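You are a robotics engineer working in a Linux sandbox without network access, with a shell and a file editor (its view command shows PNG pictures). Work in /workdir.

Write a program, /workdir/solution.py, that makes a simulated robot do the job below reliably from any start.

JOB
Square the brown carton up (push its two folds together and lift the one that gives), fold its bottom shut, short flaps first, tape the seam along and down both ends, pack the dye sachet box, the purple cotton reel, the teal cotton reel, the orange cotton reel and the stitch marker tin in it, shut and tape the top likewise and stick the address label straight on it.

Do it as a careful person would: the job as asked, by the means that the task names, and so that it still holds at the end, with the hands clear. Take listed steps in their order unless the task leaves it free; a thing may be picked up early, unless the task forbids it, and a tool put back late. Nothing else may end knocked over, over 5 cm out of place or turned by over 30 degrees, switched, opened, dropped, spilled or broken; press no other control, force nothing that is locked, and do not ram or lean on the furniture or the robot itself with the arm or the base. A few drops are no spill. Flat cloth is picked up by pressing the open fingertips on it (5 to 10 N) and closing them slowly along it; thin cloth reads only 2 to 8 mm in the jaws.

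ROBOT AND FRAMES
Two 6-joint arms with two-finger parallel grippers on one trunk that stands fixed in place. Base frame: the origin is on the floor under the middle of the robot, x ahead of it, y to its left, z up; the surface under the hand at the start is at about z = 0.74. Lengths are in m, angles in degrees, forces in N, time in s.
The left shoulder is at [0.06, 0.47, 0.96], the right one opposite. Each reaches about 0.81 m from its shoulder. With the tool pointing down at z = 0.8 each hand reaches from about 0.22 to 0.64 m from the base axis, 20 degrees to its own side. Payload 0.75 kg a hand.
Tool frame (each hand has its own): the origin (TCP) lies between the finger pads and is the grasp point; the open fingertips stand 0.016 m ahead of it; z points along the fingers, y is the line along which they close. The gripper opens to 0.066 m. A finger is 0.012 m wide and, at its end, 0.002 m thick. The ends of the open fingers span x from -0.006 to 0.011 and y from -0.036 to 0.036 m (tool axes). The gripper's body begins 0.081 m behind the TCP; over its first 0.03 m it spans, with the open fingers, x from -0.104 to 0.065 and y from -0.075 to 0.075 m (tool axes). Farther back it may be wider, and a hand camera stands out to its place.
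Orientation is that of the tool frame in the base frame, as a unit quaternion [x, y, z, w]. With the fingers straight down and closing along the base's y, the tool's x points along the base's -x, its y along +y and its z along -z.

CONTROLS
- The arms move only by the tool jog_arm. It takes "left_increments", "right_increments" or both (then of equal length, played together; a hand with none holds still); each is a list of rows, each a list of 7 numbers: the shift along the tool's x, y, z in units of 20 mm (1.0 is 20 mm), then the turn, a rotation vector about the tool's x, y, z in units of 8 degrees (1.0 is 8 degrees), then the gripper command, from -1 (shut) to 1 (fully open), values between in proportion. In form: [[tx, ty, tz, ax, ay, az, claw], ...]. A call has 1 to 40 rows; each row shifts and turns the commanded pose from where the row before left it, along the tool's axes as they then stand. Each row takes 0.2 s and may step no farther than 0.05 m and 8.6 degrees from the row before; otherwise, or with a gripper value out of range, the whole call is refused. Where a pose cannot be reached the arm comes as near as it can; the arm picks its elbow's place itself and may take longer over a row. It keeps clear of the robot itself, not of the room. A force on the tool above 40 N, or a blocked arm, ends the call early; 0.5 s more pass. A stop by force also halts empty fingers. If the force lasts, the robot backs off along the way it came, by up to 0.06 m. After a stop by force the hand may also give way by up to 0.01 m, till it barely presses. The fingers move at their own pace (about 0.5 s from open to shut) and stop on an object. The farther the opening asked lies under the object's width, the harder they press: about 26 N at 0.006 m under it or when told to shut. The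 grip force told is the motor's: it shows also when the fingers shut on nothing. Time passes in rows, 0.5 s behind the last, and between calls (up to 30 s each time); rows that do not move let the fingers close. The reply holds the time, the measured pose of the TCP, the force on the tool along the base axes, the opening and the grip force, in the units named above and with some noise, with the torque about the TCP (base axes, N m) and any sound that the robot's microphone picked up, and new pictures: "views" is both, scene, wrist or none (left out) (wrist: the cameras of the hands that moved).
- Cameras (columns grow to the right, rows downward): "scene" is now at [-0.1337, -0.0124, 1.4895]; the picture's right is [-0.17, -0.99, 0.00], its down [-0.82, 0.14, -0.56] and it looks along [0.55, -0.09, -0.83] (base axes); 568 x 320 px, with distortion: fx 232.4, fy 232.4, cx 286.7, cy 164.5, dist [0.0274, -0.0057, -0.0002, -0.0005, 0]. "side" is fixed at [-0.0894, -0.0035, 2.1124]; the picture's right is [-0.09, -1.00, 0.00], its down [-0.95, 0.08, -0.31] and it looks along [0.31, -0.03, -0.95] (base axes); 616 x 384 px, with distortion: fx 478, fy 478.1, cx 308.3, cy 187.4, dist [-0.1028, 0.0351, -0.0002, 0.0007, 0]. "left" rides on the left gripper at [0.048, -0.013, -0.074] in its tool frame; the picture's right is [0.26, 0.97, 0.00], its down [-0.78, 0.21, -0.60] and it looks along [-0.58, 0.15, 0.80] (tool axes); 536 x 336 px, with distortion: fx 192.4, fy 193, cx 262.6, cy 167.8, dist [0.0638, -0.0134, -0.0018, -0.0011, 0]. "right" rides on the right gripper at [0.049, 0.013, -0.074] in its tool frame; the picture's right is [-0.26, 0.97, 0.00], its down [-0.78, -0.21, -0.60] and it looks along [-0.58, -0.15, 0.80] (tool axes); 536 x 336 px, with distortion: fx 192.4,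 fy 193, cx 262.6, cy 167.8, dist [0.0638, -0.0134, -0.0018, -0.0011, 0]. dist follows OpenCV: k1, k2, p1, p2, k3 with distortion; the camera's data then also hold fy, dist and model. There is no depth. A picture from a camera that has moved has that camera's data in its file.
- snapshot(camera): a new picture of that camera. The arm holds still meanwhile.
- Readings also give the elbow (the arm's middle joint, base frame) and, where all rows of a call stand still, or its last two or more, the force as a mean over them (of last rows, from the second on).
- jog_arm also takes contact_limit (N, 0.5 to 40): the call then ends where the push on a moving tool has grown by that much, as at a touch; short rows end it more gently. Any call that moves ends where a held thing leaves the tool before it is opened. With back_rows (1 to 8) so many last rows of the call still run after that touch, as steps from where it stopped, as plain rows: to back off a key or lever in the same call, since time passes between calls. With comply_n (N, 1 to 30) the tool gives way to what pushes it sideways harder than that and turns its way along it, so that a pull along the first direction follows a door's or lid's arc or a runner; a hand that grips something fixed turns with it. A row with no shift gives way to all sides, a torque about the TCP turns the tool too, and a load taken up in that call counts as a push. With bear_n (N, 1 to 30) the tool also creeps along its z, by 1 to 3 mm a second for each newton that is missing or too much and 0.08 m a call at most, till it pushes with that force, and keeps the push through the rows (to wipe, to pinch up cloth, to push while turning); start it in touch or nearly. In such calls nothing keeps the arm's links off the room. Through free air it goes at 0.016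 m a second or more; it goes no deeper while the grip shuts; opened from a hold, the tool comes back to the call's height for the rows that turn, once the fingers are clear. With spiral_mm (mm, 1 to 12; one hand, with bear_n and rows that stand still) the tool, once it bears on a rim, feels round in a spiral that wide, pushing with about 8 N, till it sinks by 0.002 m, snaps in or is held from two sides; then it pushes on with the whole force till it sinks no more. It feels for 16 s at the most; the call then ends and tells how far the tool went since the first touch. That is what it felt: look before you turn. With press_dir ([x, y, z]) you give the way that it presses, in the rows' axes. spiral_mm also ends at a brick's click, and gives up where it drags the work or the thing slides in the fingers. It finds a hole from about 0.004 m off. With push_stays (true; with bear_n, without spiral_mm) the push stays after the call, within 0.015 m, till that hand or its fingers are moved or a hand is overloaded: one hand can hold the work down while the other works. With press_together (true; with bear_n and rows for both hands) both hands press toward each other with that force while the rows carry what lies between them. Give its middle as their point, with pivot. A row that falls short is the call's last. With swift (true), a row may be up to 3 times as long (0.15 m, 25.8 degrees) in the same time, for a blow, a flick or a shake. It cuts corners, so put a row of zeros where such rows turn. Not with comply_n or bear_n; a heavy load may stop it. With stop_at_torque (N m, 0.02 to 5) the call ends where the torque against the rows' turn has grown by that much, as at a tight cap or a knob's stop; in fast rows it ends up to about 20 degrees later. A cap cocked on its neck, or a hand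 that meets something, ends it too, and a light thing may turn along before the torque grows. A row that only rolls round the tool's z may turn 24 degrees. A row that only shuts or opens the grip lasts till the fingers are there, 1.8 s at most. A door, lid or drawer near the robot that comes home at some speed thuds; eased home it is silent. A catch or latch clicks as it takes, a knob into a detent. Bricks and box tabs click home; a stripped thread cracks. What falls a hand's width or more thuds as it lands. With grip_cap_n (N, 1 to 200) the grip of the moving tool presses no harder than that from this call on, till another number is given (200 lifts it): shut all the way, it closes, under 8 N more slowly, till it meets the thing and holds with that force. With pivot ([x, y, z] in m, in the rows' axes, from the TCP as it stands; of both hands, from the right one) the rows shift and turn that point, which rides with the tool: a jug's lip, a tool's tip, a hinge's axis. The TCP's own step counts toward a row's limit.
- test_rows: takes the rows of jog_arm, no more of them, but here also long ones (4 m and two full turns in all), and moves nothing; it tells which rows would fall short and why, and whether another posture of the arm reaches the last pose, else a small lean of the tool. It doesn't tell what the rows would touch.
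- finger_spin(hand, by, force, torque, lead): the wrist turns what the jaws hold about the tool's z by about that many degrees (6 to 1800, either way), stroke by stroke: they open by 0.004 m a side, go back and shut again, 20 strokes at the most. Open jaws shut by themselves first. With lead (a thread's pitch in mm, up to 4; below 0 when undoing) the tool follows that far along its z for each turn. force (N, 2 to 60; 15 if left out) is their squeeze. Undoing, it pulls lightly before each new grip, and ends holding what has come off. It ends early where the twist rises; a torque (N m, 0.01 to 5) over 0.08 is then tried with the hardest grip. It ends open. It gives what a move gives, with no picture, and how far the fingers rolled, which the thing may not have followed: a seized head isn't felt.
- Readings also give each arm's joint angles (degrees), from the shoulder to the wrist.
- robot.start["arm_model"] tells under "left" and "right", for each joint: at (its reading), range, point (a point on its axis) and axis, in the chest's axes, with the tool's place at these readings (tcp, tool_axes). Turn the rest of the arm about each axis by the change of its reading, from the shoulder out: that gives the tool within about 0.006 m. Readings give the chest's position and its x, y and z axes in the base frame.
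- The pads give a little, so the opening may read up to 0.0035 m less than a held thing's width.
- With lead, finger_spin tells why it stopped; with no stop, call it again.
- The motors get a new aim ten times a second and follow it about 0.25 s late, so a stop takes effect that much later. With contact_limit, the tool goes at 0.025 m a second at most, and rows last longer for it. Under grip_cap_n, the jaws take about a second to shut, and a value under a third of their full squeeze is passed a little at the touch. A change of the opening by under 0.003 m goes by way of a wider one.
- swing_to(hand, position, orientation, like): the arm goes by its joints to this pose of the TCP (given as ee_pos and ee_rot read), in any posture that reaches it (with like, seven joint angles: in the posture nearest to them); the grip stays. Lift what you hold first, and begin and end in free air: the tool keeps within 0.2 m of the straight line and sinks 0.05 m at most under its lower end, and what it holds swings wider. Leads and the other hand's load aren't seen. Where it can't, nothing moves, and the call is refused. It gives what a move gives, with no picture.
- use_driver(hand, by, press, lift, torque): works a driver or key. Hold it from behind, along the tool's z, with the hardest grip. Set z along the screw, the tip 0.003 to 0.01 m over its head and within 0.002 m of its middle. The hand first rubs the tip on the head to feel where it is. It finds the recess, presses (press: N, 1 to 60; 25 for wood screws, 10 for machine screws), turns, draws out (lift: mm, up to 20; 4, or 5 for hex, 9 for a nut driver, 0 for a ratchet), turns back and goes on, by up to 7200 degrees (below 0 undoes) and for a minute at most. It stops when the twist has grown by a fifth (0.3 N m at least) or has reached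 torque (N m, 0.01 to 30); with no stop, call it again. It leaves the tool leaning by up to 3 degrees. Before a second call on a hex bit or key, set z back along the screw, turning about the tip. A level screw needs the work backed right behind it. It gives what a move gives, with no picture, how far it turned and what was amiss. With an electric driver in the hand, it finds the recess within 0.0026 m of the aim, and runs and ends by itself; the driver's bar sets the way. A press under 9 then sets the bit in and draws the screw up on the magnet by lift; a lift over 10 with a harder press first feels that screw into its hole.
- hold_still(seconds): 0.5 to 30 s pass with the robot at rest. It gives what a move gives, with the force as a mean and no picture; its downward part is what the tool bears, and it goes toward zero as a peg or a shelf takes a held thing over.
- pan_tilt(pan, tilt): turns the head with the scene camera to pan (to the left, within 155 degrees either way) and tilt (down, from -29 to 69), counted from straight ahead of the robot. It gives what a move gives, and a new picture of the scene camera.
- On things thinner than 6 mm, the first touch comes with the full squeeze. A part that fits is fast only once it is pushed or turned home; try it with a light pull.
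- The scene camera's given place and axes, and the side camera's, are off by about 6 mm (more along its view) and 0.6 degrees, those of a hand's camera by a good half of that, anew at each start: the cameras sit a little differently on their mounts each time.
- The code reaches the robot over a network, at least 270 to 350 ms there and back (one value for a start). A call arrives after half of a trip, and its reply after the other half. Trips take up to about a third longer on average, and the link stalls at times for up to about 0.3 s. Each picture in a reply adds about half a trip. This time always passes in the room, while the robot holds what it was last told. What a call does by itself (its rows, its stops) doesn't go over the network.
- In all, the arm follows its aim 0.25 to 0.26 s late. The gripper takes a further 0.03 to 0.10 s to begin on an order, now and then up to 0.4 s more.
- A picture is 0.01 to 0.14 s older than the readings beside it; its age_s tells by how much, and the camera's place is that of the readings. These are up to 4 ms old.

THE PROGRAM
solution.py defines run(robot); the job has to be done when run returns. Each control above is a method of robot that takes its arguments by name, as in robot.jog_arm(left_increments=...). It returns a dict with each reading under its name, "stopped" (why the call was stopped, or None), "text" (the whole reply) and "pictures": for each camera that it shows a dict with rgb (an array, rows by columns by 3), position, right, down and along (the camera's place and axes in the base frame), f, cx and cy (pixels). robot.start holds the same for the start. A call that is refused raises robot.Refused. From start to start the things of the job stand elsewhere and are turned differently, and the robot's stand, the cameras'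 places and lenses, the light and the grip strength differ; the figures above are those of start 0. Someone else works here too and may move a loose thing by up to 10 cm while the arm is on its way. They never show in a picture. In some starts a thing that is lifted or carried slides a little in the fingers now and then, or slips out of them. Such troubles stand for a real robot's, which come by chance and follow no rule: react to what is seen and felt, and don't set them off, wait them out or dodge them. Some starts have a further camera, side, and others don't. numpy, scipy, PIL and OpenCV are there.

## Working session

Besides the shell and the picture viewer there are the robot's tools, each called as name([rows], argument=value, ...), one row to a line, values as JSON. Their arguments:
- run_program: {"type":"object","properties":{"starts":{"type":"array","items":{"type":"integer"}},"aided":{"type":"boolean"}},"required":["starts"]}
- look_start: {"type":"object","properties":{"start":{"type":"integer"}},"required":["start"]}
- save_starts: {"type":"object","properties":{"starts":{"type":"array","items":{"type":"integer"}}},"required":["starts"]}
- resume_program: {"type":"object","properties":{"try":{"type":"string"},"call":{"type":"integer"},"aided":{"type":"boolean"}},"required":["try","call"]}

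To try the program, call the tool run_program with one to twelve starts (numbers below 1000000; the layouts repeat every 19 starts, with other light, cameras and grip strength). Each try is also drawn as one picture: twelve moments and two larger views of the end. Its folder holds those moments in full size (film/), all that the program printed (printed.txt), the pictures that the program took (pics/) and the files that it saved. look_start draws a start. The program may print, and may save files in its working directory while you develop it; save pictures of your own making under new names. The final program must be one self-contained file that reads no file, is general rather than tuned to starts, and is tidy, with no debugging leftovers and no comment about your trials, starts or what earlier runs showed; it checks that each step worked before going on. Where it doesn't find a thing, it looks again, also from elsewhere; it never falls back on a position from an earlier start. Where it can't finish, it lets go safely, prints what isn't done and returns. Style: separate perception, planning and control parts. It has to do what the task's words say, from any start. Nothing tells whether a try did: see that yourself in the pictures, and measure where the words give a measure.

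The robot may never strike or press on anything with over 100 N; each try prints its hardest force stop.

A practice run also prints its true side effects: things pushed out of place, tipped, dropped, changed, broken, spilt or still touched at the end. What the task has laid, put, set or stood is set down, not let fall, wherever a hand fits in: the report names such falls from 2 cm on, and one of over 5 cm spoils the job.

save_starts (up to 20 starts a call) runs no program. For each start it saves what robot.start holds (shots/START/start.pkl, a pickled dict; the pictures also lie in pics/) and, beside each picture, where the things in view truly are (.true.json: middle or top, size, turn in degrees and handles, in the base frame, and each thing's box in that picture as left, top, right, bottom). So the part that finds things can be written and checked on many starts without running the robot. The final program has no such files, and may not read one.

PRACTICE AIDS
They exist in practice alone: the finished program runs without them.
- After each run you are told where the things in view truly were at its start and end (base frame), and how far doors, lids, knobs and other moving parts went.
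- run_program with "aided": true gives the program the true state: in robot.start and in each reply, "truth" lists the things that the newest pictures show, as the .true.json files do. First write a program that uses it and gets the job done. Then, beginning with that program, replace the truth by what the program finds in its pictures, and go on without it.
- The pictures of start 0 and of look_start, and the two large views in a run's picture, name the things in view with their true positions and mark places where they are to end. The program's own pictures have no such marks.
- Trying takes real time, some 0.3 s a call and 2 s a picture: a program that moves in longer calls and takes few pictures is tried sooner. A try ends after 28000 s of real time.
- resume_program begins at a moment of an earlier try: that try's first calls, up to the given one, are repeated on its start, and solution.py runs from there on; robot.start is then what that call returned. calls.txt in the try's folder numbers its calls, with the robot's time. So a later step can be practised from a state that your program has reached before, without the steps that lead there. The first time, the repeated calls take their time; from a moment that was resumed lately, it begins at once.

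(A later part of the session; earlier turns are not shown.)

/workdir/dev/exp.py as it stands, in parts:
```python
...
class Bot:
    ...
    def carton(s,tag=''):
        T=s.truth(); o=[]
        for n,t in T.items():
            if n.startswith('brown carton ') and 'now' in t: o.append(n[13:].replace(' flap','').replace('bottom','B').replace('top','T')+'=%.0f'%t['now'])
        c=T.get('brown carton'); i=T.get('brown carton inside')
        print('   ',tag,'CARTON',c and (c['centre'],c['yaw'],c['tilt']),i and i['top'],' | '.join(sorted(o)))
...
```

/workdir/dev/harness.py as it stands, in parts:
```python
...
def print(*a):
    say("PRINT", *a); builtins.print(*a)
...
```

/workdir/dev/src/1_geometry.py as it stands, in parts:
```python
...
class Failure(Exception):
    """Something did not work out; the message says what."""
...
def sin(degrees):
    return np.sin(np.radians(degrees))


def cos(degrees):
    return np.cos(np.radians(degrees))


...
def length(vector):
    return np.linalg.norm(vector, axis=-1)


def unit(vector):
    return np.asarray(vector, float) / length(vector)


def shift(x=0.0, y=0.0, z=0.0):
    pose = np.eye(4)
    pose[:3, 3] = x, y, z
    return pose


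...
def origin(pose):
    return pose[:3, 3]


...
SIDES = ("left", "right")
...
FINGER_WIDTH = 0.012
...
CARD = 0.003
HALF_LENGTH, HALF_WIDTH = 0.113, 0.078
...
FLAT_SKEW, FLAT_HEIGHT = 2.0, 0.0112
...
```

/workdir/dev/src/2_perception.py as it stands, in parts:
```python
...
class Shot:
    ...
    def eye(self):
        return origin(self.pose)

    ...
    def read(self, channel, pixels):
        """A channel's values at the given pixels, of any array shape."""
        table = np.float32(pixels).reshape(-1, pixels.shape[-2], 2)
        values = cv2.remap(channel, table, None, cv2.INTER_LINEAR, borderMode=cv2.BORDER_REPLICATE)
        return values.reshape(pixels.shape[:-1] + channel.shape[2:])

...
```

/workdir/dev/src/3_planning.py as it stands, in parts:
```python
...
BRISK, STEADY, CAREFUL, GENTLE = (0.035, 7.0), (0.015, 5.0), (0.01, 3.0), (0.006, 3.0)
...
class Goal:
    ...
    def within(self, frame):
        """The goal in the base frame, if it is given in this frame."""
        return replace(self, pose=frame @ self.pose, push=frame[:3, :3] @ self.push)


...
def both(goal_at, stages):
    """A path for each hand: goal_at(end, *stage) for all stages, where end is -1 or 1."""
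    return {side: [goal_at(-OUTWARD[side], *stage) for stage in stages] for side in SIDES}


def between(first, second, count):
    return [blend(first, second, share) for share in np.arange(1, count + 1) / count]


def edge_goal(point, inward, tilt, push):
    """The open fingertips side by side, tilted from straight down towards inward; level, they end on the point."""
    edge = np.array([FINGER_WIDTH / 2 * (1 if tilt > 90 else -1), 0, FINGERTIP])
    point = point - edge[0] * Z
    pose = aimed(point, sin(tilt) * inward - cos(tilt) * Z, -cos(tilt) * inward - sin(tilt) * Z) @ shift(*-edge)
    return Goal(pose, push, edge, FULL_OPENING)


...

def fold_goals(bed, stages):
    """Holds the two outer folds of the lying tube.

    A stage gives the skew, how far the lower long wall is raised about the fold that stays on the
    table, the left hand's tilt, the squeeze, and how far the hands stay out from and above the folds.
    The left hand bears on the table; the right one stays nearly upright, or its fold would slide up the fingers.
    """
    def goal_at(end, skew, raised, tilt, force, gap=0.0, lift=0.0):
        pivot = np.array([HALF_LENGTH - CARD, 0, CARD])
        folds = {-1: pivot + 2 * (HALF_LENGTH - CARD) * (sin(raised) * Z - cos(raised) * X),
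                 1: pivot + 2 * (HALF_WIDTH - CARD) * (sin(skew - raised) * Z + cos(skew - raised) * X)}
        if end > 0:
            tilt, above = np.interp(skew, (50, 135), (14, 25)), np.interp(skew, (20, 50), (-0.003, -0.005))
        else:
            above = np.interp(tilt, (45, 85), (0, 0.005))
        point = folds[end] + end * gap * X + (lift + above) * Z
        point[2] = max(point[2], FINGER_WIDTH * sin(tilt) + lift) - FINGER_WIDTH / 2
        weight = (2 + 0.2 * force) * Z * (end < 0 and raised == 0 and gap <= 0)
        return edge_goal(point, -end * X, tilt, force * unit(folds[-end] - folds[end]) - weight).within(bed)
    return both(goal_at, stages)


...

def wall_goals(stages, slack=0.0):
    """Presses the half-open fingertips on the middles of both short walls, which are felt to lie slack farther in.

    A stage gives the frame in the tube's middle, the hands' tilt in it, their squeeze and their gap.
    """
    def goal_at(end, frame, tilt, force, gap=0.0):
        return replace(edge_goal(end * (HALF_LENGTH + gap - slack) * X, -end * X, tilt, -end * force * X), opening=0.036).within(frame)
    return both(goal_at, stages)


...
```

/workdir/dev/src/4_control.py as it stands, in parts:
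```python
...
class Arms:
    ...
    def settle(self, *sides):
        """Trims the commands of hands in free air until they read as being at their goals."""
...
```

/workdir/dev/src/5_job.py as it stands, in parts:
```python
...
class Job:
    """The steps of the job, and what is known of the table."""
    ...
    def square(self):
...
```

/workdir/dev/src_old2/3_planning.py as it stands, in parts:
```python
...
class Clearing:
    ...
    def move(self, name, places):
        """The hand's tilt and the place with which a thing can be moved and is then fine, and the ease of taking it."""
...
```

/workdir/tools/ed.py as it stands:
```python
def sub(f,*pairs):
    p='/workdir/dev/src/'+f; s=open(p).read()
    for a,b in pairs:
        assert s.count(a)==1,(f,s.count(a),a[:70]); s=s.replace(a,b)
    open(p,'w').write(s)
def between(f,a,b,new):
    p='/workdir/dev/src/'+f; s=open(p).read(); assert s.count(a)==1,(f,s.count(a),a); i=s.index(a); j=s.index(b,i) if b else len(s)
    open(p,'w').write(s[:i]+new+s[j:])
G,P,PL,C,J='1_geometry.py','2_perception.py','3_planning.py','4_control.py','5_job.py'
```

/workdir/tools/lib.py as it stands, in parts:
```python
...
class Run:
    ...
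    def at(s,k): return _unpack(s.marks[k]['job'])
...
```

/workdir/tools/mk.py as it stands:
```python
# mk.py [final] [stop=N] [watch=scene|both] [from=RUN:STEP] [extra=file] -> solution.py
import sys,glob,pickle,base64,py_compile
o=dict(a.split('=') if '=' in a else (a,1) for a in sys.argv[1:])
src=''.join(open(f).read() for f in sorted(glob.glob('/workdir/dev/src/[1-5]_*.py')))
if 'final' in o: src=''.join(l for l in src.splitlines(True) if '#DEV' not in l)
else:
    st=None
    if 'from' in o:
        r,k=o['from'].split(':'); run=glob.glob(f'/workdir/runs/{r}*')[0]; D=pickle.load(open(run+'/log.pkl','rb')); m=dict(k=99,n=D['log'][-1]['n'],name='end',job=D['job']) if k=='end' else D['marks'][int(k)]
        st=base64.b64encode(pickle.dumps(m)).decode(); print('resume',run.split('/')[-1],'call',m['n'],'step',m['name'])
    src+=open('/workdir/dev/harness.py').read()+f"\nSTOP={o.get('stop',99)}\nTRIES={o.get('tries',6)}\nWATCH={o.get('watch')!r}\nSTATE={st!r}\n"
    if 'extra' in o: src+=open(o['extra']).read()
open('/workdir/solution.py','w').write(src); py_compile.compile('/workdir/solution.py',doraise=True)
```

```bash
cd /workdir; grep -n "unfolding\|fold_goals\|FOLD_LEAVE" dev/src/*.py; python3 - <<'E'
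exec(open('tools/ed.py').read())
between(PL,"def fold_goals(bed, stages):","def wall_goals(",'''SHOVE = 0.01


def fold_goals(bed, stages):
    """Holds the two outer folds of the lying tube.

    A stage gives the skew, how far the lower long wall is raised about the fold that stays on the
    table, the left hand's tilt, the squeeze, how far each hand stays out from its fold, and how far both stay above.
    The left hand bears on the table, where its fingers would jam if they slid, so the right one shoves the
    tube against them. It stays nearly upright, or its fold would slide up the fingers.
    """
    def goal_at(end, skew, raised, tilt, force, gaps=(0.0, 0.0), lift=0.0):
        pivot = np.array([HALF_LENGTH - CARD, 0, CARD])
        folds = {-1: pivot + 2 * (HALF_LENGTH - CARD) * (sin(raised) * Z - cos(raised) * X),
                 1: pivot + 2 * (HALF_WIDTH - CARD) * (sin(skew - raised) * Z + cos(skew - raised) * X)}
        if end > 0:
            tilt, above = np.interp(skew, (50, 135), (14, 25)), np.interp(skew, (20, 50), (-0.003, -0.005))
        else:
            above = np.interp(tilt, (45, 85), (0, 0.005))
        point = folds[end] + end * gaps[end > 0] * X + (lift + above) * Z
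        point[2] = max(point[2], FINGER_WIDTH * sin(tilt) + lift) - FINGER_WIDTH / 2
        weight = (2 + 0.2 * force) * Z * (end < 0 and raised == 0 and force > 0)
        return edge_goal(point, -end * X, tilt, force * unit(folds[-end] - folds[end]) - weight).within(bed @ shift(-SHOVE))
    return both(goal_at, stages)


def unfolding(skew):
    """The stages that come down beside the folds, touch the table, squeeze, and open the tube from a skew.

    Card springs back, so they go well beyond square.
    """
    tilt = np.interp(skew, (20, 35, 50, 85), (14, 20, 30, 45))
    wide, tight = (0.0, SHOVE + 0.015), (0.0, -0.005)
    bend = [(10, 0, 14, 12, tight), (10, 0, 14, 19, tight), (20, 0, 14, 14), (35, 0, 20, 9), (50, 0, 30, 6),
            (75, 8, 50, 4), (100, 26, 75, 3), (130, 43, 90, 3), (139, 47, 90, 2)]
    return ([(0, 0, tilt, 0, wide, lift) for lift in (0.06, 0.009)], [(0, 0, tilt, 0, wide)],
            [(skew, 0, tilt, 0, wide), (skew, 0, tilt, 0, tight), (skew, 0, tilt, np.interp(skew, (20, 75), (12, 4)), tight)],
            [stage for stage in bend if stage[0] > skew + 5])


FOLD_LEAVE = [(115, 24, 75, 2), (98, 4, 52, 1), (85, 0, 45, 0, (0.012, 0.012), 0.01), (85, 0, 45, 0, (0.025, 0.035), 0.06)]


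''')
E
grep -n "def squaring_sweep" -A12 dev/src/3_planning.py
cat > dev/x_sq.py <<'E'
def _square(self):
    global CALL_ROWS, WATCH
    arms, bed = self.arms, self.carton.bed()
    approach, touch, squeeze, bend = (fold_goals(bed, part) for part in unfolding(FLAT_SKEW))
    arms.move(STEADY, **{s: p[-1] for s, p in approach.items()}); arms.settle(*SIDES)
    arms.touch(**touch)
    CALL_ROWS, WATCH = 4, "wrist"
    arms.move(GENTLE, **squeeze)
    arms.move(GENTLE, **bend)
    arms.move(CAREFUL, **fold_goals(bed, FOLD_LEAVE))
    raise Failure("enough")
Job.square = _square
Job.make_room = lambda self: None
_e = Job.erect
def _erect(self):
    self.carton = self.doubts[-1]; self.square()
Job.erect = _erect
E
cat > tools/sq.py <<'E'
exec(open('/workdir/tools/lib.py').read())
r=Run(sys.argv[1])
for n in r.log:
    e=r.log[n]['r']; T={t['name']:t for t in e.get('truth',[])}
    if r.log[n]['name']=='jog_arm': print(n, np.round(np.array(e['left_ee_pos'])*1000).astype(int), np.round(e['left_wrist_force']).astype(int),'|', np.round(np.array(e['right_ee_pos'])*1000).astype(int), np.round(e['right_wrist_force']).astype(int), (e.get('stopped') or '')[:30], T.get('brown carton',{}).get('centre'), [t['now'] for k,t in T.items() if k.endswith(' wall')][:1])
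E
python3 tools/mk.py from=106_start115:50 extra=dev/x_sq.py stop=2 tries=1
```

```text
dev/src/3_planning.py:227:def fold_goals(bed, stages):
dev/src/3_planning.py:249:def unfolding(skew):
dev/src/3_planning.py:262:FOLD_LEAVE = [(115, 24, 75, 2), (98, 4, 52, 1), (85, 0, 45, 0, 0.012, 0.01), (85, 0, 45, 0, 0.03, 0.06)]
dev/src/3_planning.py:675:                    fold_goals(bed, sum(unfolding(FLAT_SKEW), []) + FOLD_LEAVE),
dev/src/5_job.py:371:            approach, touch, squeeze, bend = (fold_goals(bed, part) for part in unfolding(self.carton.skew if self.carton.skew > 6 else FLAT_SKEW))
dev/src/5_job.py:377:            arms.move(CAREFUL, **fold_goals(bed, FOLD_LEAVE))
676:def squaring_sweep():
677-    bed = np.eye(4)
678-    tube = lying_carton(bed, 87)
679-    return Sweep.of([lying_carton(bed, skew) for skew in (FLAT_SKEW, 45, 87)],
680-                    fold_goals(bed, sum(unfolding(FLAT_SKEW), []) + FOLD_LEAVE),
681-                    wall_goals(standing_up(tube, tube)[0]))
682-
683-
684-def on_table(upper, lower):
685-    """The standing carton, in the frame of its place."""
686-    carton = replace(standing_carton(np.eye(4), lower), upper=upper)
687-    return replace(carton, pose=shift(z=-TABLE) @ carton.pose)
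688-
resume 106_start115 call 135 step square the carton and stand it on its top
```

resume_program(try="106_start115", call=135, aided=true)

```text
start 115: the program ran to its end; ended at 317 s after 32 calls; force stops 0; side effects: none; picture: runs/107_start115/film.png
truly, at the start (base frame, m): brown carton middle [0.309, -0.041, 0.742], turned -99.0 degrees; dye sachet box middle [0.361, 0.315, 0.755], turned 94.0 degrees; brown carton inside top [0.265, -0.034, 0.818], turned -99.0 degrees; purple cotton reel middle [0.276, 0.151, 0.761], turned -111.0 degrees; teal cotton reel middle [0.248, 0.369, 0.761], turned 143.0 degrees; orange cotton reel middle [0.364, 0.137, 0.761], turned 84.0 degrees; stitch marker tin middle [0.268, 0.247, 0.753], turned 105.0 degrees; address label middle [0.476, 0.234, 0.815], turned -94.0 degrees; brown carton left wall middle [0.315, -0.006, 0.748], turned to 2.0 degrees (shut 90.0, open 0.0); brown carton left bottom flap middle [0.231, 0.007, 0.748], turned to 0.0 degrees (shut 90.0, open 0.0); brown carton front bottom flap middle [0.222, -0.028, 0.742], turned to 0.0 degrees (shut 90.0, open 0.0); brown carton left top flap middle [0.399, -0.019, 0.748], turned to 0.0 degrees (shut 90.0, open 0.0); brown carton front top flap middle [0.397, -0.054, 0.742], turned to 0.0 degrees (shut 90.0, open 0.0); brown carton back wall middle [0.287, -0.189, 0.751], turned to 178.0 degrees (shut 90.0, open 0.0); brown carton back bottom flap middle [0.199, -0.176, 0.751], turned to 0.0 degrees (shut 90.0, open 0.0); label feeder middle [0.502, 0.232, 0.777], turned -94.0 degrees
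truly, at the end (base frame, m): brown carton middle [0.338, 0.037, 0.742], turned -91.0 degrees; dye sachet box middle [0.389, 0.333, 0.755], turned 134.0 degrees; brown carton inside top [0.293, 0.038, 0.818], turned -91.0 degrees; purple cotton reel middle [0.493, 0.352, 0.761], turned -137.0 degrees; teal cotton reel middle [0.248, 0.369, 0.761], turned 143.0 degrees; orange cotton reel middle [0.328, 0.424, 0.761], turned 115.0 degrees; stitch marker tin middle [0.581, 0.355, 0.753], turned -179.0 degrees; address label middle [0.476, 0.234, 0.815], turned -94.0 degrees; brown carton left wall middle [0.34, 0.145, 0.819], turned to 86.9 degrees (shut 90.0, open 0.0); brown carton left bottom flap middle [0.256, 0.146, 0.819], turned to 1.0 degrees (shut 90.0, open 0.0); brown carton left top flap middle [0.425, 0.143, 0.819], turned to 0.5 degrees (shut 90.0, open 0.0); brown carton right wall middle [0.335, -0.079, 0.819], turned to 86.9 degrees (shut 90.0, open 0.0); brown carton back wall middle [0.338, 0.029, 0.895], turned to 93.1 degrees (shut 90.0, open 0.0); brown carton right bottom flap middle [0.25, -0.077, 0.818], turned to -0.0 degrees (shut 90.0, open 0.0); brown carton back bottom flap middle [0.249, 0.031, 0.895], turned to 0.0 degrees (shut 90.0, open 0.0); brown carton right top flap middle [0.42, -0.08, 0.818], turned to 1.4 degrees (shut 90.0, open 0.0)
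truly, parts that move: brown carton left wall turns from 90 (shut) to 0 (open) degrees: 2 at the start, 2 to 135 on the way, 86.9 at the end; brown carton left bottom flap turns from 90 (shut) to 0 (open) degrees: 0 at the start, -0.1 to 1.4 on the way, 1 at the end; brown carton front bottom flap turns from 90 (shut) to 0 (open) degrees: 0 at the start, 0 to 1 on the way, 1 at the end; brown carton left top flap turns from 90 (shut) to 0 (open) degrees: 0 at the start, 0 to 0.5 on the way, 0.5 at the end; brown carton front top flap turns from 90 (shut) to 0 (open) degrees: 0 at the start, 0 to 0.1 on the way, 0.1 at the end; brown carton back wall turns from 90 (shut) to 0 (open) degrees: 178 at the start, 45 to 178 on the way, 93.1 at the end; brown carton back bottom flap turns from 90 (shut) to 0 (open) degrees: 0 at the start, 0 to 0 on the way, 0 at the end; brown carton back top flap turns from 90 (shut) to 0 (open) degrees: 0 at the start, 0 to 0.1 on the way, 0.1 at the end
```

```bash
cd /workdir; python3 tools/sq.py 107; tail -2 runs/107*/log.txt | cut -c1-200
```

```text
136 [324 176 764] [-6  7  4] | [ 322 -244  769] [0 0 4]  None [2.0]
137 [328 176 767] [ 2 -3 -7] | [ 322 -244  769] [0 1 4]  None [2.0]
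138 [327 177 765] [-4  2  2] | [ 322 -244  769] [0 0 3]  None [2.0]
139 [327 177 760] [0 1 3] | [ 322 -245  765] [-1 -1  4]  None [2.0]
140 [327 177 758] [0 0 4] | [ 322 -246  762] [-2 -1  5]  None [2.0]
141 [327 177 756] [-1  1  7] | [ 323 -246  761] [-3 -3 11]  None [2.0]
142 [327 176 756] [-4  6 14] | [ 323 -246  761] [-2 -2 10]  None [2.0]
143 [327 176 756] [-5  4 10] | [ 322 -230  764] [-4 -3  2]  [0.337, 0.045, 0.742] [2.0]
144 [327 176 756] [-6  7  9] | [ 325 -214  763] [-5 -7  2]  [0.332, 0.056, 0.742] [2.0]
145 [326 176 756] [-4 14  7] | [ 325 -212  764] [ -3 -12   2]  [0.332, 0.056, 0.742] [2.0]
146 [326 176 756] [-6 17  9] | [ 326 -211  787] [ 2 -9 -7]  [0.332, 0.057, 0.749] [2.0]
147 [326 176 756] [ 3 15  8] | [ 327 -210  792] [  3 -13  -7]  [0.332, 0.057, 0.75] [2.0]
148 [326 175 756] [ 2 10  8] | [ 324 -208  811] [  1 -12  -7]  [0.331, 0.057, 0.756] [2.0]
149 [323 175 756] [ 8  4 -4] | [ 326 -204  829] [  2 -12  -6]  [0.331, 0.058, 0.761] [2.0]
150 [322 176 757] [ 6  5 -3] | [ 329 -198  847] [  2 -15  -4]  [0.332, 0.062, 0.767] [2.0]
151 [326 180 759] [-2 14  9] | [ 333 -190  862] [  2 -19  -3]  [0.336, 0.068, 0.772] [2.0]
152 [329 187 760] [ 2 15  1] | [ 338 -177  878] [ -4 -26   4]  [0.34, 0.077, 0.778] [2.2]
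153 [321 171 777] [1 4 3] | [ 325 -137  892] [ -5 -11   3]  [0.327, 0.052, 0.752] [69.5]
154 [322 169 795] [1 3 3] | [ 327 -124  898] [-1 -5  5]  [0.327, 0.049, 0.761] [81.6]
155 [321 161 818] [2 3 3] | [ 327 -118  901] [-2 -8  3]  [0.327, 0.043, 0.773] [91.9]
156 [318 155 842] [-2  2  3] | [ 325 -111  902] [-4 -7  1]  [0.324, 0.039, 0.786] [101.5]
157 [319 144 860] [-6  5  4] | [ 325 -101  904] [-4 -7  1]  [0.326, 0.032, 0.796] [112.5]
158 [320 132 879] [-6  4  5] | [324 -88 904] [-5 -7  1]  [0.335, 0.026, 0.806] [121.7]
159 [319 119 897] [-4  5  3] | [324 -77 907] [-6 -8  2]  [0.334, 0.021, 0.816] [132.3]
160 [325 115 910] [-2 11 -7] | [332 -73 904] [ -7 -16   0]  [0.341, 0.024, 0.822] [135.0]
161 [321 129 879] [2 0 2] | [324 -66 907] [-5 -7 -2]  [0.337, 0.023, 0.806] [132.5]
162 [323 151 849] [3 0 2] | [324 -65 908] [-6 -8  0]  [0.338, 0.034, 0.787] [121.4]
163 [325 163 816] [  6  -1 -10] | [325 -63 907] [-6 -8 -1]  [0.34, 0.038, 0.763] [110.6]
164 [322 172 780] [-5  3  4] | [324 -61 907] [-5 -8  0]  [0.338, 0.036, 0.742] [101.4]
165 [324 182 771] [ 5 -1 -9] | [323 -85 915] [ 6  8 -4]  [0.338, 0.037, 0.742] [90.3]
166 [325 191 796] [ 5 -3 -7] | [ 318 -106  940] [ 1  1 -5]  [0.338, 0.037, 0.742] [86.9]
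167 [324 199 818] [ 5 -3 -8] | [ 320 -115  969] [ 3  3 -4]  [0.338, 0.037, 0.742] [86.9]
167 t316 persist:2075 jog_ | l [0.332 0.2   0.815] e[-1  0  0] r0.5 | r [ 0.324 -0.117  0.962] e[0 2 2] r0.5
EXC Failure enough @ _erect:2769 _square:2764
```

```bash
cd /workdir; grep -v "lane\|confirm in\|>> roller\|before in\|None 0\|snap\|pick:\|take:\|set_down\|put_back\|TEXT heard\| roll:\|approach\|take_gun" runs/101_start119/log.txt | cut -c1-200 | awk '/== 0/,/== 1/{print} /== 4/{p=1} p{print}' | head -90; grep -n "def make_room" -A28 dev/src/5_job.py
```

```text
== 0 look round (call 0)
    leaflet ([0.518, -0.32], -1) 0.81
    address label ([0.46, 0.109], 26) 0.86
    tape gun ([0.449, -0.668], 20) 0.76
    purple cotton reel ([0.227, -0.07], 0) 0.93
    teal cotton reel ([0.424, -0.073], 0) 0.84
    orange cotton reel ([0.329, -0.034], 0) 0.88
    dye sachet box ([0.294, 0.183], -92) 0.61
    stitch marker tin ([0.351, 0.084], 0) 0.77
   stations (array([ 0.2783, -0.2623]), -82) (array([ 0.325, -0.2  ]), -90) (array([ 0.3 , -0.01]), -90) (array([ 0.33 , -0.095]), -42) (array([ 0.34 , -0.075]), -42)
== 1 square the carton and stand it on its top (call 43)
== 4 tape the bottom (call 184)
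    tape gun ([0.447, -0.67], 18) 0.80
    tape gun ([0.448, -0.67], 16) 0.71
      touch r -2.4
200 t482 lay_tape:2534 jog_ | l [ 0.269 -0.042  0.995] e[2 1 1] r0.3
201 t485 lay_tape:2535 jog_ | l [ 0.266 -0.042  0.937] e[-1  1  3] r0.5 F[-3  1 24] T0.62
      gun fit [-0.0032  0.0002  0.0024  0.0277 -4.4092  0.0739] [138, 50] 0.9148936170212766
210 t506 lay_tape:2542 jog_ | l [ 0.254 -0.028  0.998] e[2 1 4] r0.2
212 t517 lay_tape:2544 jog_ | l [ 0.369 -0.045  0.938] e[-2  0  4] r0.8 F[-6  7 24] T0.27
222 t546 lay_tape:2550 jog_ | l [ 0.388 -0.018  0.986] e[1 1 5] r0.9
    tape gun ([0.456, -0.669], 16) 0.83
229 t568 look_at:2225 jog_ | l [ 0.388 -0.018  0.993] e[ 1  1 12] r1.6 | r [ 0.44  -0.692  0.913] e[ 1 -1  2] r0.4
   carton [ 0.3274 -0.1018  0.8665] -43.7 87.5 [90. 90. 90. 90.]
234 t579 look_at:2225 jog_ | l [0.285 0.042 1.024] e[0 1 5] r0.8 | r [ 0.283 -0.24   1.023] e[-1  1 -1] r0.3
   tape [1. 1. 1.]
== 5 turn the carton upright (call 238)
244 t600 turn_over:2395 jog_ | l [ 0.231 -0.014  0.888] e[-3 -1  2] r1.2 F[-8  4 -8] T0.40 o0.0364 | r [ 0.423 -0.191  0.891] e[2 0 5] r1.1 F[10 -7 -6] T0.46 o0.0364
245 t609 turn_over:2400 jog_ | l [0.336 0.119 0.98 ] e[-4  0  0] r125.0 F[-3 12  4] T0.04 o0.0364 | r [ 0.345 -0.144  0.978] e[ 5 -5 -2] r124.9 F[  2 -11   1] T0.47 o0.0364
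246 t615 turn_over:2400 jog_ | l [0.343 0.122 0.979] e[ 3  3 -1] r0.6 F[ 1 10  2] T0.27 o0.0364 | r [ 0.339 -0.14   0.978] e[-1 -1 -2] r0.2 F[ -1 -10   0] T0.14 o0.0364
      slack 0 -2.0
247 t618 turn_over:2404 jog_ | l [0.31  0.125 0.837] e[10  6  7] r1.8 F[ 1 20 16] T0.05 o0.0360 | r [ 0.303 -0.141  0.837] e[ 3 -2  7] r0.9 F[ -3 -21  15] T0.37 o0.0360
248 t624 turn_over:2405 jog_ | l [0.301 0.167 0.874] e[ 1  3 -2] r0.1 o0.0360 | r [ 0.299 -0.186  0.878] e[-1 -2  2] r0.3 o0.0360
249 t625 look_at:2225 jog_ | l [0.301 0.167 0.875] e[ 1  3 -1] r0.2 | r [ 0.299 -0.186  0.878] e[-1 -2  2] r0.3
   carton [ 0.3039 -0.0096  0.792 ] -90.2 91.8 [ 0. -0. -1. -0.]
== 6 open the top wide (call 253)
261 t655 bend_long_flaps:2445 jog_ | l [0.165 0.002 0.863] e[ -4   5 -10] r1.9 F[ 3 -1  9] T0.46 o0.0000 | r [ 0.45  -0.032  0.856] e[ 12 -15 -16] r2.7 F[-7 -7  2] T0.21 o0.0000
262 t658 bend_long_flaps:2446 jog_ | l [ 0.18 -0.    0.96] e[-6  3 -8] r1.6 o0.0000 | r [ 0.431 -0.026  0.957] e[  9 -10 -11] r1.8 o0.0000
263 t660 look_at:2225 jog_ | l [0.18  0.    0.962] e[-6  3 -5] r1.5 | r [ 0.432 -0.026  0.957] e[ 10 -10 -11] r1.9
268 t667 look_at:2225 jog_ | l [0.264 0.135 0.947] e[1 1 2] r0.5 | r [ 0.268 -0.154  0.95 ] e[10 -2  5] r1.7
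PRINT Trying again: the carton is not to be seen as it should be.
   @ spread_long_flaps:2455 bend_long_flaps:2447 observe_carton:2220
273 t673 let_go:2099 jog_ | l [0.319 0.132 0.946] e[-1 -1  2] r0.5
274 t675 let_go:2103 jog_ | l [0.319 0.135 1.039] e[2 0 1] r0.3
277 t685 look_at:2225 jog_ | l [0.302 0.582 1.06 ] e[2 2 0] r0.3 | r [ 0.299 -0.58   1.059] e[-1  0 -1] r0.3
282 t692 look_at:2225 jog_ | l [0.26  0.134 0.944] e[ 1  1 -1] r0.5 | r [ 0.258 -0.152  0.941] e[-1  1 -4] r0.5
PRINT Trying again: the carton is not to be seen as it should be.
   @ take_stock:2152 observe_carton:2220
287 t699 let_go:2099 jog_ | l [0.316 0.136 0.945] e[0 3 2] r0.1
288 t700 let_go:2099 jog_ | r [ 0.318 -0.152  0.942] e[ 2  1 -1] r0.3
289 t703 let_go:2103 jog_ | l [0.321 0.137 1.039] e[0 2 2] r0.3
290 t705 let_go:2103 jog_ | r [ 0.322 -0.153  1.035] e[ 0  2 -2] r0.4
293 t714 look_at:2225 jog_ | l [0.302 0.581 1.06 ] e[2 1 0] r0.2 | r [ 0.298 -0.581  1.058] e[-2 -1 -2] r0.3
298 t721 look_at:2225 jog_ | l [0.262 0.134 0.945] e[3 1 0] r0.2 | r [ 0.258 -0.154  0.943] e[ 0 -1 -2] r0.3
PRINT Trying again: the carton is not to be seen as it should be.
   @ take_stock:2152 observe_carton:2220
303 t727 let_go:2099 jog_ | l [0.318 0.137 0.943] e[2 3 0] r0.4
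304 t729 let_go:2099 jog_ | r [ 0.316 -0.154  0.941] e[ 0 -2 -2] r0.2
305 t731 let_go:2103 jog_ | l [0.323 0.139 1.039] e[1 3 1] r0.3
306 t734 let_go:2103 jog_ | r [ 0.321 -0.154  1.037] e[ 0  0 -1] r0.5
309 t742 look_at:2225 jog_ | l [0.303 0.583 1.06 ] e[3 3 0] r0.3 | r [ 0.297 -0.578  1.056] e[-3  2 -4] r0.3
314 t750 look_at:2225 jog_ | l [0.258 0.134 0.949] e[-1  1  5] r0.4 | r [ 0.258 -0.152  0.943] e[-1  1 -2] r0.1
   carton [ 0.3249 -0.0491  0.792 ] -99.9 98.4 [-22.  -0. -32.   0.]
PRINT Trying again: the carton is not where it was.
   @ spread_long_flaps:2455 bend_long_flaps:2444 expect:2203
326 t774 let_go:2099 jog_ | l [ 0.264 -0.032  0.919] e[ 1  0 -3] r0.4 o0.0497
327 t776 let_go:2099 jog_ | r [ 0.386 -0.065  0.919] e[-1  1 -2] r0.3 o0.0497
328 t778 let_go:2103 jog_ | l [ 0.264 -0.026  1.013] e[ 2 -1 -2] r0.4 o0.0497
329 t780 let_go:2103 jog_ | r [ 0.389 -0.072  1.019] e[1 1 3] r0.4 o0.0497
332 t792 look_at:2225 jog_ | l [0.303 0.582 1.062] e[3 2 2] r0.3 | r [ 0.298 -0.582  1.058] e[-2 -2 -2] r0.3
337 t799 look_at:2225 jog_ | l [0.281 0.094 0.945] e[1 0 0] r0.3 | r [ 0.278 -0.193  0.942] e[-1 -2 -3] r0.2
   carton [ 0.3174 -0.0492  0.792 ] -98.1 95.3 [-26.  -1. -43.   1.]
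347 t824 bend_long_flaps:2445 jog_ | l [ 0.18  -0.02   0.866] e[-5  4 -7] r0.9 F[1 0 6] T0.29 o0.0000 | r [ 0.456 -0.079  0.87 ] e[ 6 -4 -2] r0.8 F[2 1 4] T0.24 o0.0000
348 t827 bend_long_flaps:2446 jog_ | l [ 0.2   -0.026  0.969] e[-2  0  2] r0.4 o0.0000 | r [ 0.434 -0.073  0.968] e[ 1 -1  0] r0.3 o0.0000
349 t828 look_at:2225 jog_ | l [ 0.2   -0.026  0.971] e[-1  0  4] r0.3 | r [ 0.435 -0.074  0.967] e[ 2 -1  0] r0.6
354 t835 look_at:2225 jog_ | l [0.278 0.098 0.945] e[1 4 0] r0.2 | r [ 0.275 -0.19   0.946] e[4 0 0] r1.0
PRINT Trying again: the carton is not to be seen as it should be.
   @ spread_long_flaps:2455 bend_long_flaps:2447 observe_carton:2220
359 t842 let_go:2099 jog_ | l [0.334 0.094 0.945] e[1 0 2] r0.3
360 t843 let_go:2099 jog_ | r [ 0.33  -0.189  0.946] e[3 1 0] r0.5
361 t845 let_go:2103 jog_ | l [0.331 0.096 1.042] e[1 0 3] r0.5
362 t847 let_go:2103 jog_ | r [ 0.336 -0.198  1.034] e[-1  0 -1] r0.2
365 t856 look_at:2225 jog_ | l [0.301 0.582 1.061] e[1 2 1] r0.2 | r [ 0.298 -0.579  1.058] e[-2  1 -2] r0.2
   carton [ 0.3054 -0.0824  0.792 ] -105.3 94.6 [-36.  -2. -29.   1.]
   pick stitch marker tin 18 0.5 left
    stitch marker tin None -0.50
312:    def make_room(self):
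313-        """Moves the things that are in the way of the work, or that could not be taken for packing."""
314-        for _ in range(3 * len(ITEMS) if self.stations else 0):
315-            upright = self.carton.lower == SHUT
316-            open_carton = self.carton if upright else standing_carton(self.stations.pack, SHUT).with_flaps(long=SPREAD)
317-            busy = self.stations.busy(self.carton.bed() if self.carton.lying else None)
318-            transfer = Clearing(busy, self.table, self.carton.bulk(), open_carton.bulk()).next_transfer(self.places)
319-            if transfer is None:
320-                return
321-            name, side = transfer.name, transfer.side
322-            self.travel(**{other: HOME[other] for other in SIDES if other != side})
323-            self.pick(side, name, transfer.tilt)
324-            pose, _ = item_grasp(side, name, transfer.spot, transfer.tilt, self.obstacles())
325-            self.holds[side] = Hold(name, transfer.spot, [shift(z=0.06) @ pose, pose])
326-            self.put_back(side)
327-
328-    def pack(self, name):
329-        arms = self.arms
330-        if name not in self.used:
331-            self.travel(right=HOME["right"])
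332-            self.pick("left", name, SLOTS[name][4])
333-            way = packing_way(self.carton, name)
334-            self.set_down("left", way, ITEMS[name][1] + 0.008)
335-            self.used.append(name)
336-            arms.move(STEADY, left=way[1])
337-            arms.move(STEADY, left=Goal(way[0], opening=FULL_OPENING))
338-            self.look("left")  #DEV
339-            say("   ", [(t["name"][:6], np.round(apply(inverse(self.carton.pose), np.array(t["centre"])) * 1000 + (0, 0, 52)).astype(int).tolist(), t.get("tilt")) for t in self.arms.robot.last.get("truth", []) if t["name"] in self.used[-1:]])  #DEV
340-        if len(self.used) == len(ITEMS):
```

View /workdir/runs/101_start119/film.png

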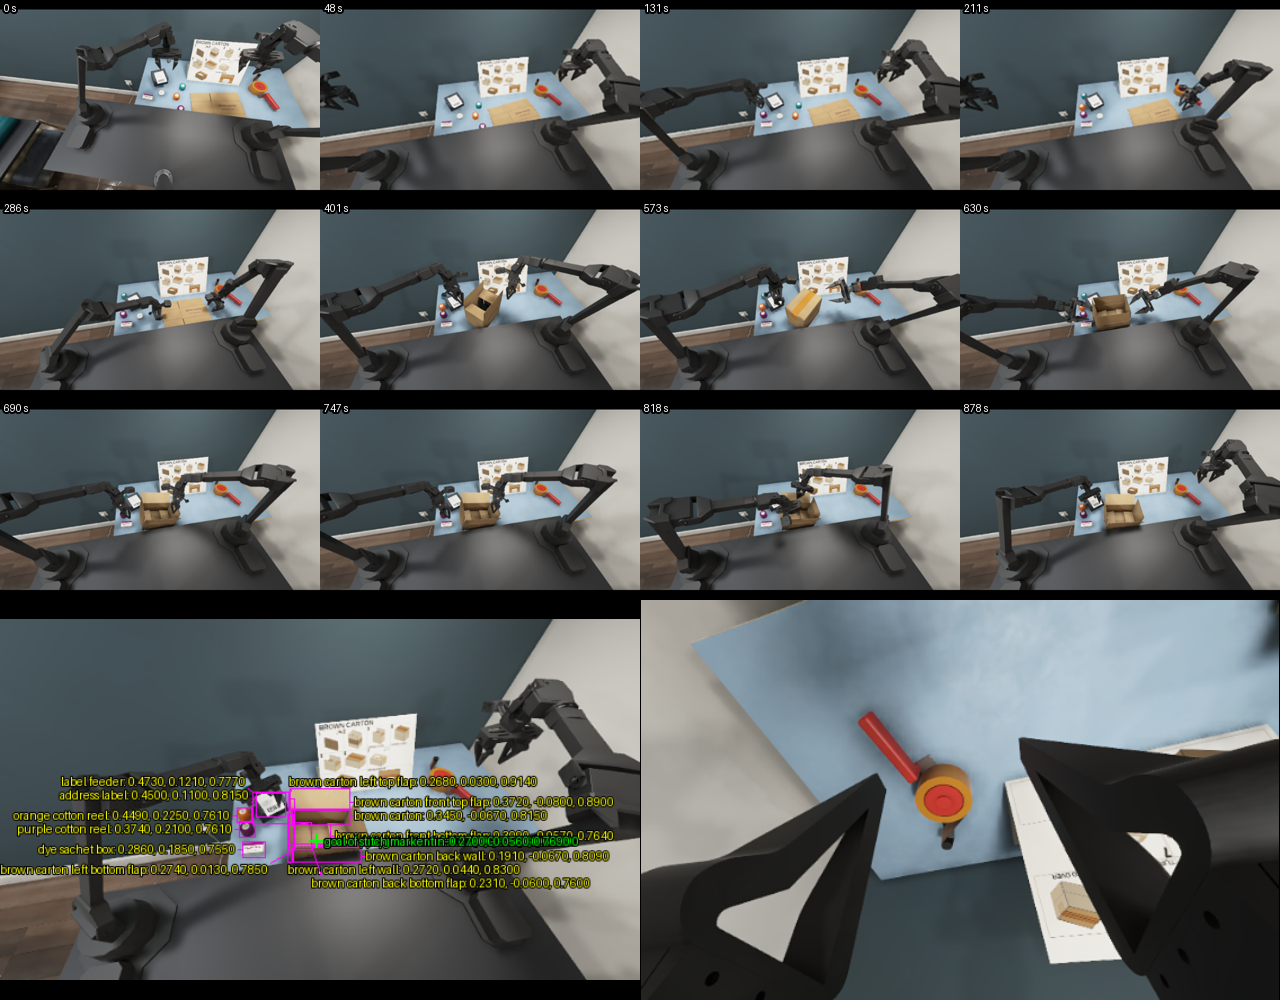

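```bash
cd /workdir; grep -n "tin\|^== " runs/101_start119/log.txt | cut -c1-140 | head -40; python3 - <<'E'
exec(open('/workdir/tools/lib.py').read())
r=Run('101_start119'); last=None
for n,e in r.log.items():
    for t in e['r'].get('truth',[]):
        if 'tin' in t['name'] and (last is None or length(np.array(t['centre'])-last)>0.004): last=np.array(t['centre']); print(n,e['where'],t['centre'],t.get('tilt'))
print({k:(m['n'], origin(r.at(k).places.get('stitch marker tin',np.eye(4)))[:2]) for k,m in r.marks.items()})
E
```

```text
1:== 0 look round (call 0)
10:    stitch marker tin ([0.351, 0.084], 0) 0.77
12:== 1 square the carton and stand it on its top (call 43)
115:    stitch marker tin None 0.03
116:== 2 fold the bottom's short flaps (call 157)
128:    stitch marker tin None 0.00
129:== 3 fold the bottom's long flaps (call 170)
142:    stitch marker tin None 0.00
143:== 4 tape the bottom (call 184)
191:    stitch marker tin None 0.00
200:== 5 turn the carton upright (call 238)
216:    stitch marker tin None 0.01
217:== 6 open the top wide (call 253)
300:    stitch marker tin None 0.00
320:    stitch marker tin None 0.00
354:    stitch marker tin None 0.04
355:   pick stitch marker tin 18 0.5 left
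357:    stitch marker tin None 0.03
358:    stitch marker tin None -0.50
359:EXC Failure the stitch marker tin is not where it was @ make_room:2332 pick:2274 sight:2197
1 ['survey:2119', 'persist:2066'] [0.341, 0.087, 0.753] 0
152 ['turn_over:2405', 'erect:2412'] [0.343, 0.049, 0.753] 0
164 ['fold_short_flaps:2436', 'persist:2066'] [0.29, 0.003, 0.753] 0
178 ['bend_long_flaps:2445', 'fold_long_flaps:2451'] [0.294, -0.006, 0.753] 0
347 ['bend_long_flaps:2445', 'spread_long_flaps:2455'] [0.301, -0.012, 0.753] 0
{0: (0, array([0., 0.])), 1: (43, array([0.351 , 0.0837])), 2: (157, array([0.351 , 0.0837])), 3: (170, array([0.351 , 0.0837])), 4: (184, array([0.351 , 0.0837])), 5: (238, array([0.351 , 0.0837])), 6: (253, array([0.351 , 0.0837]))}
```

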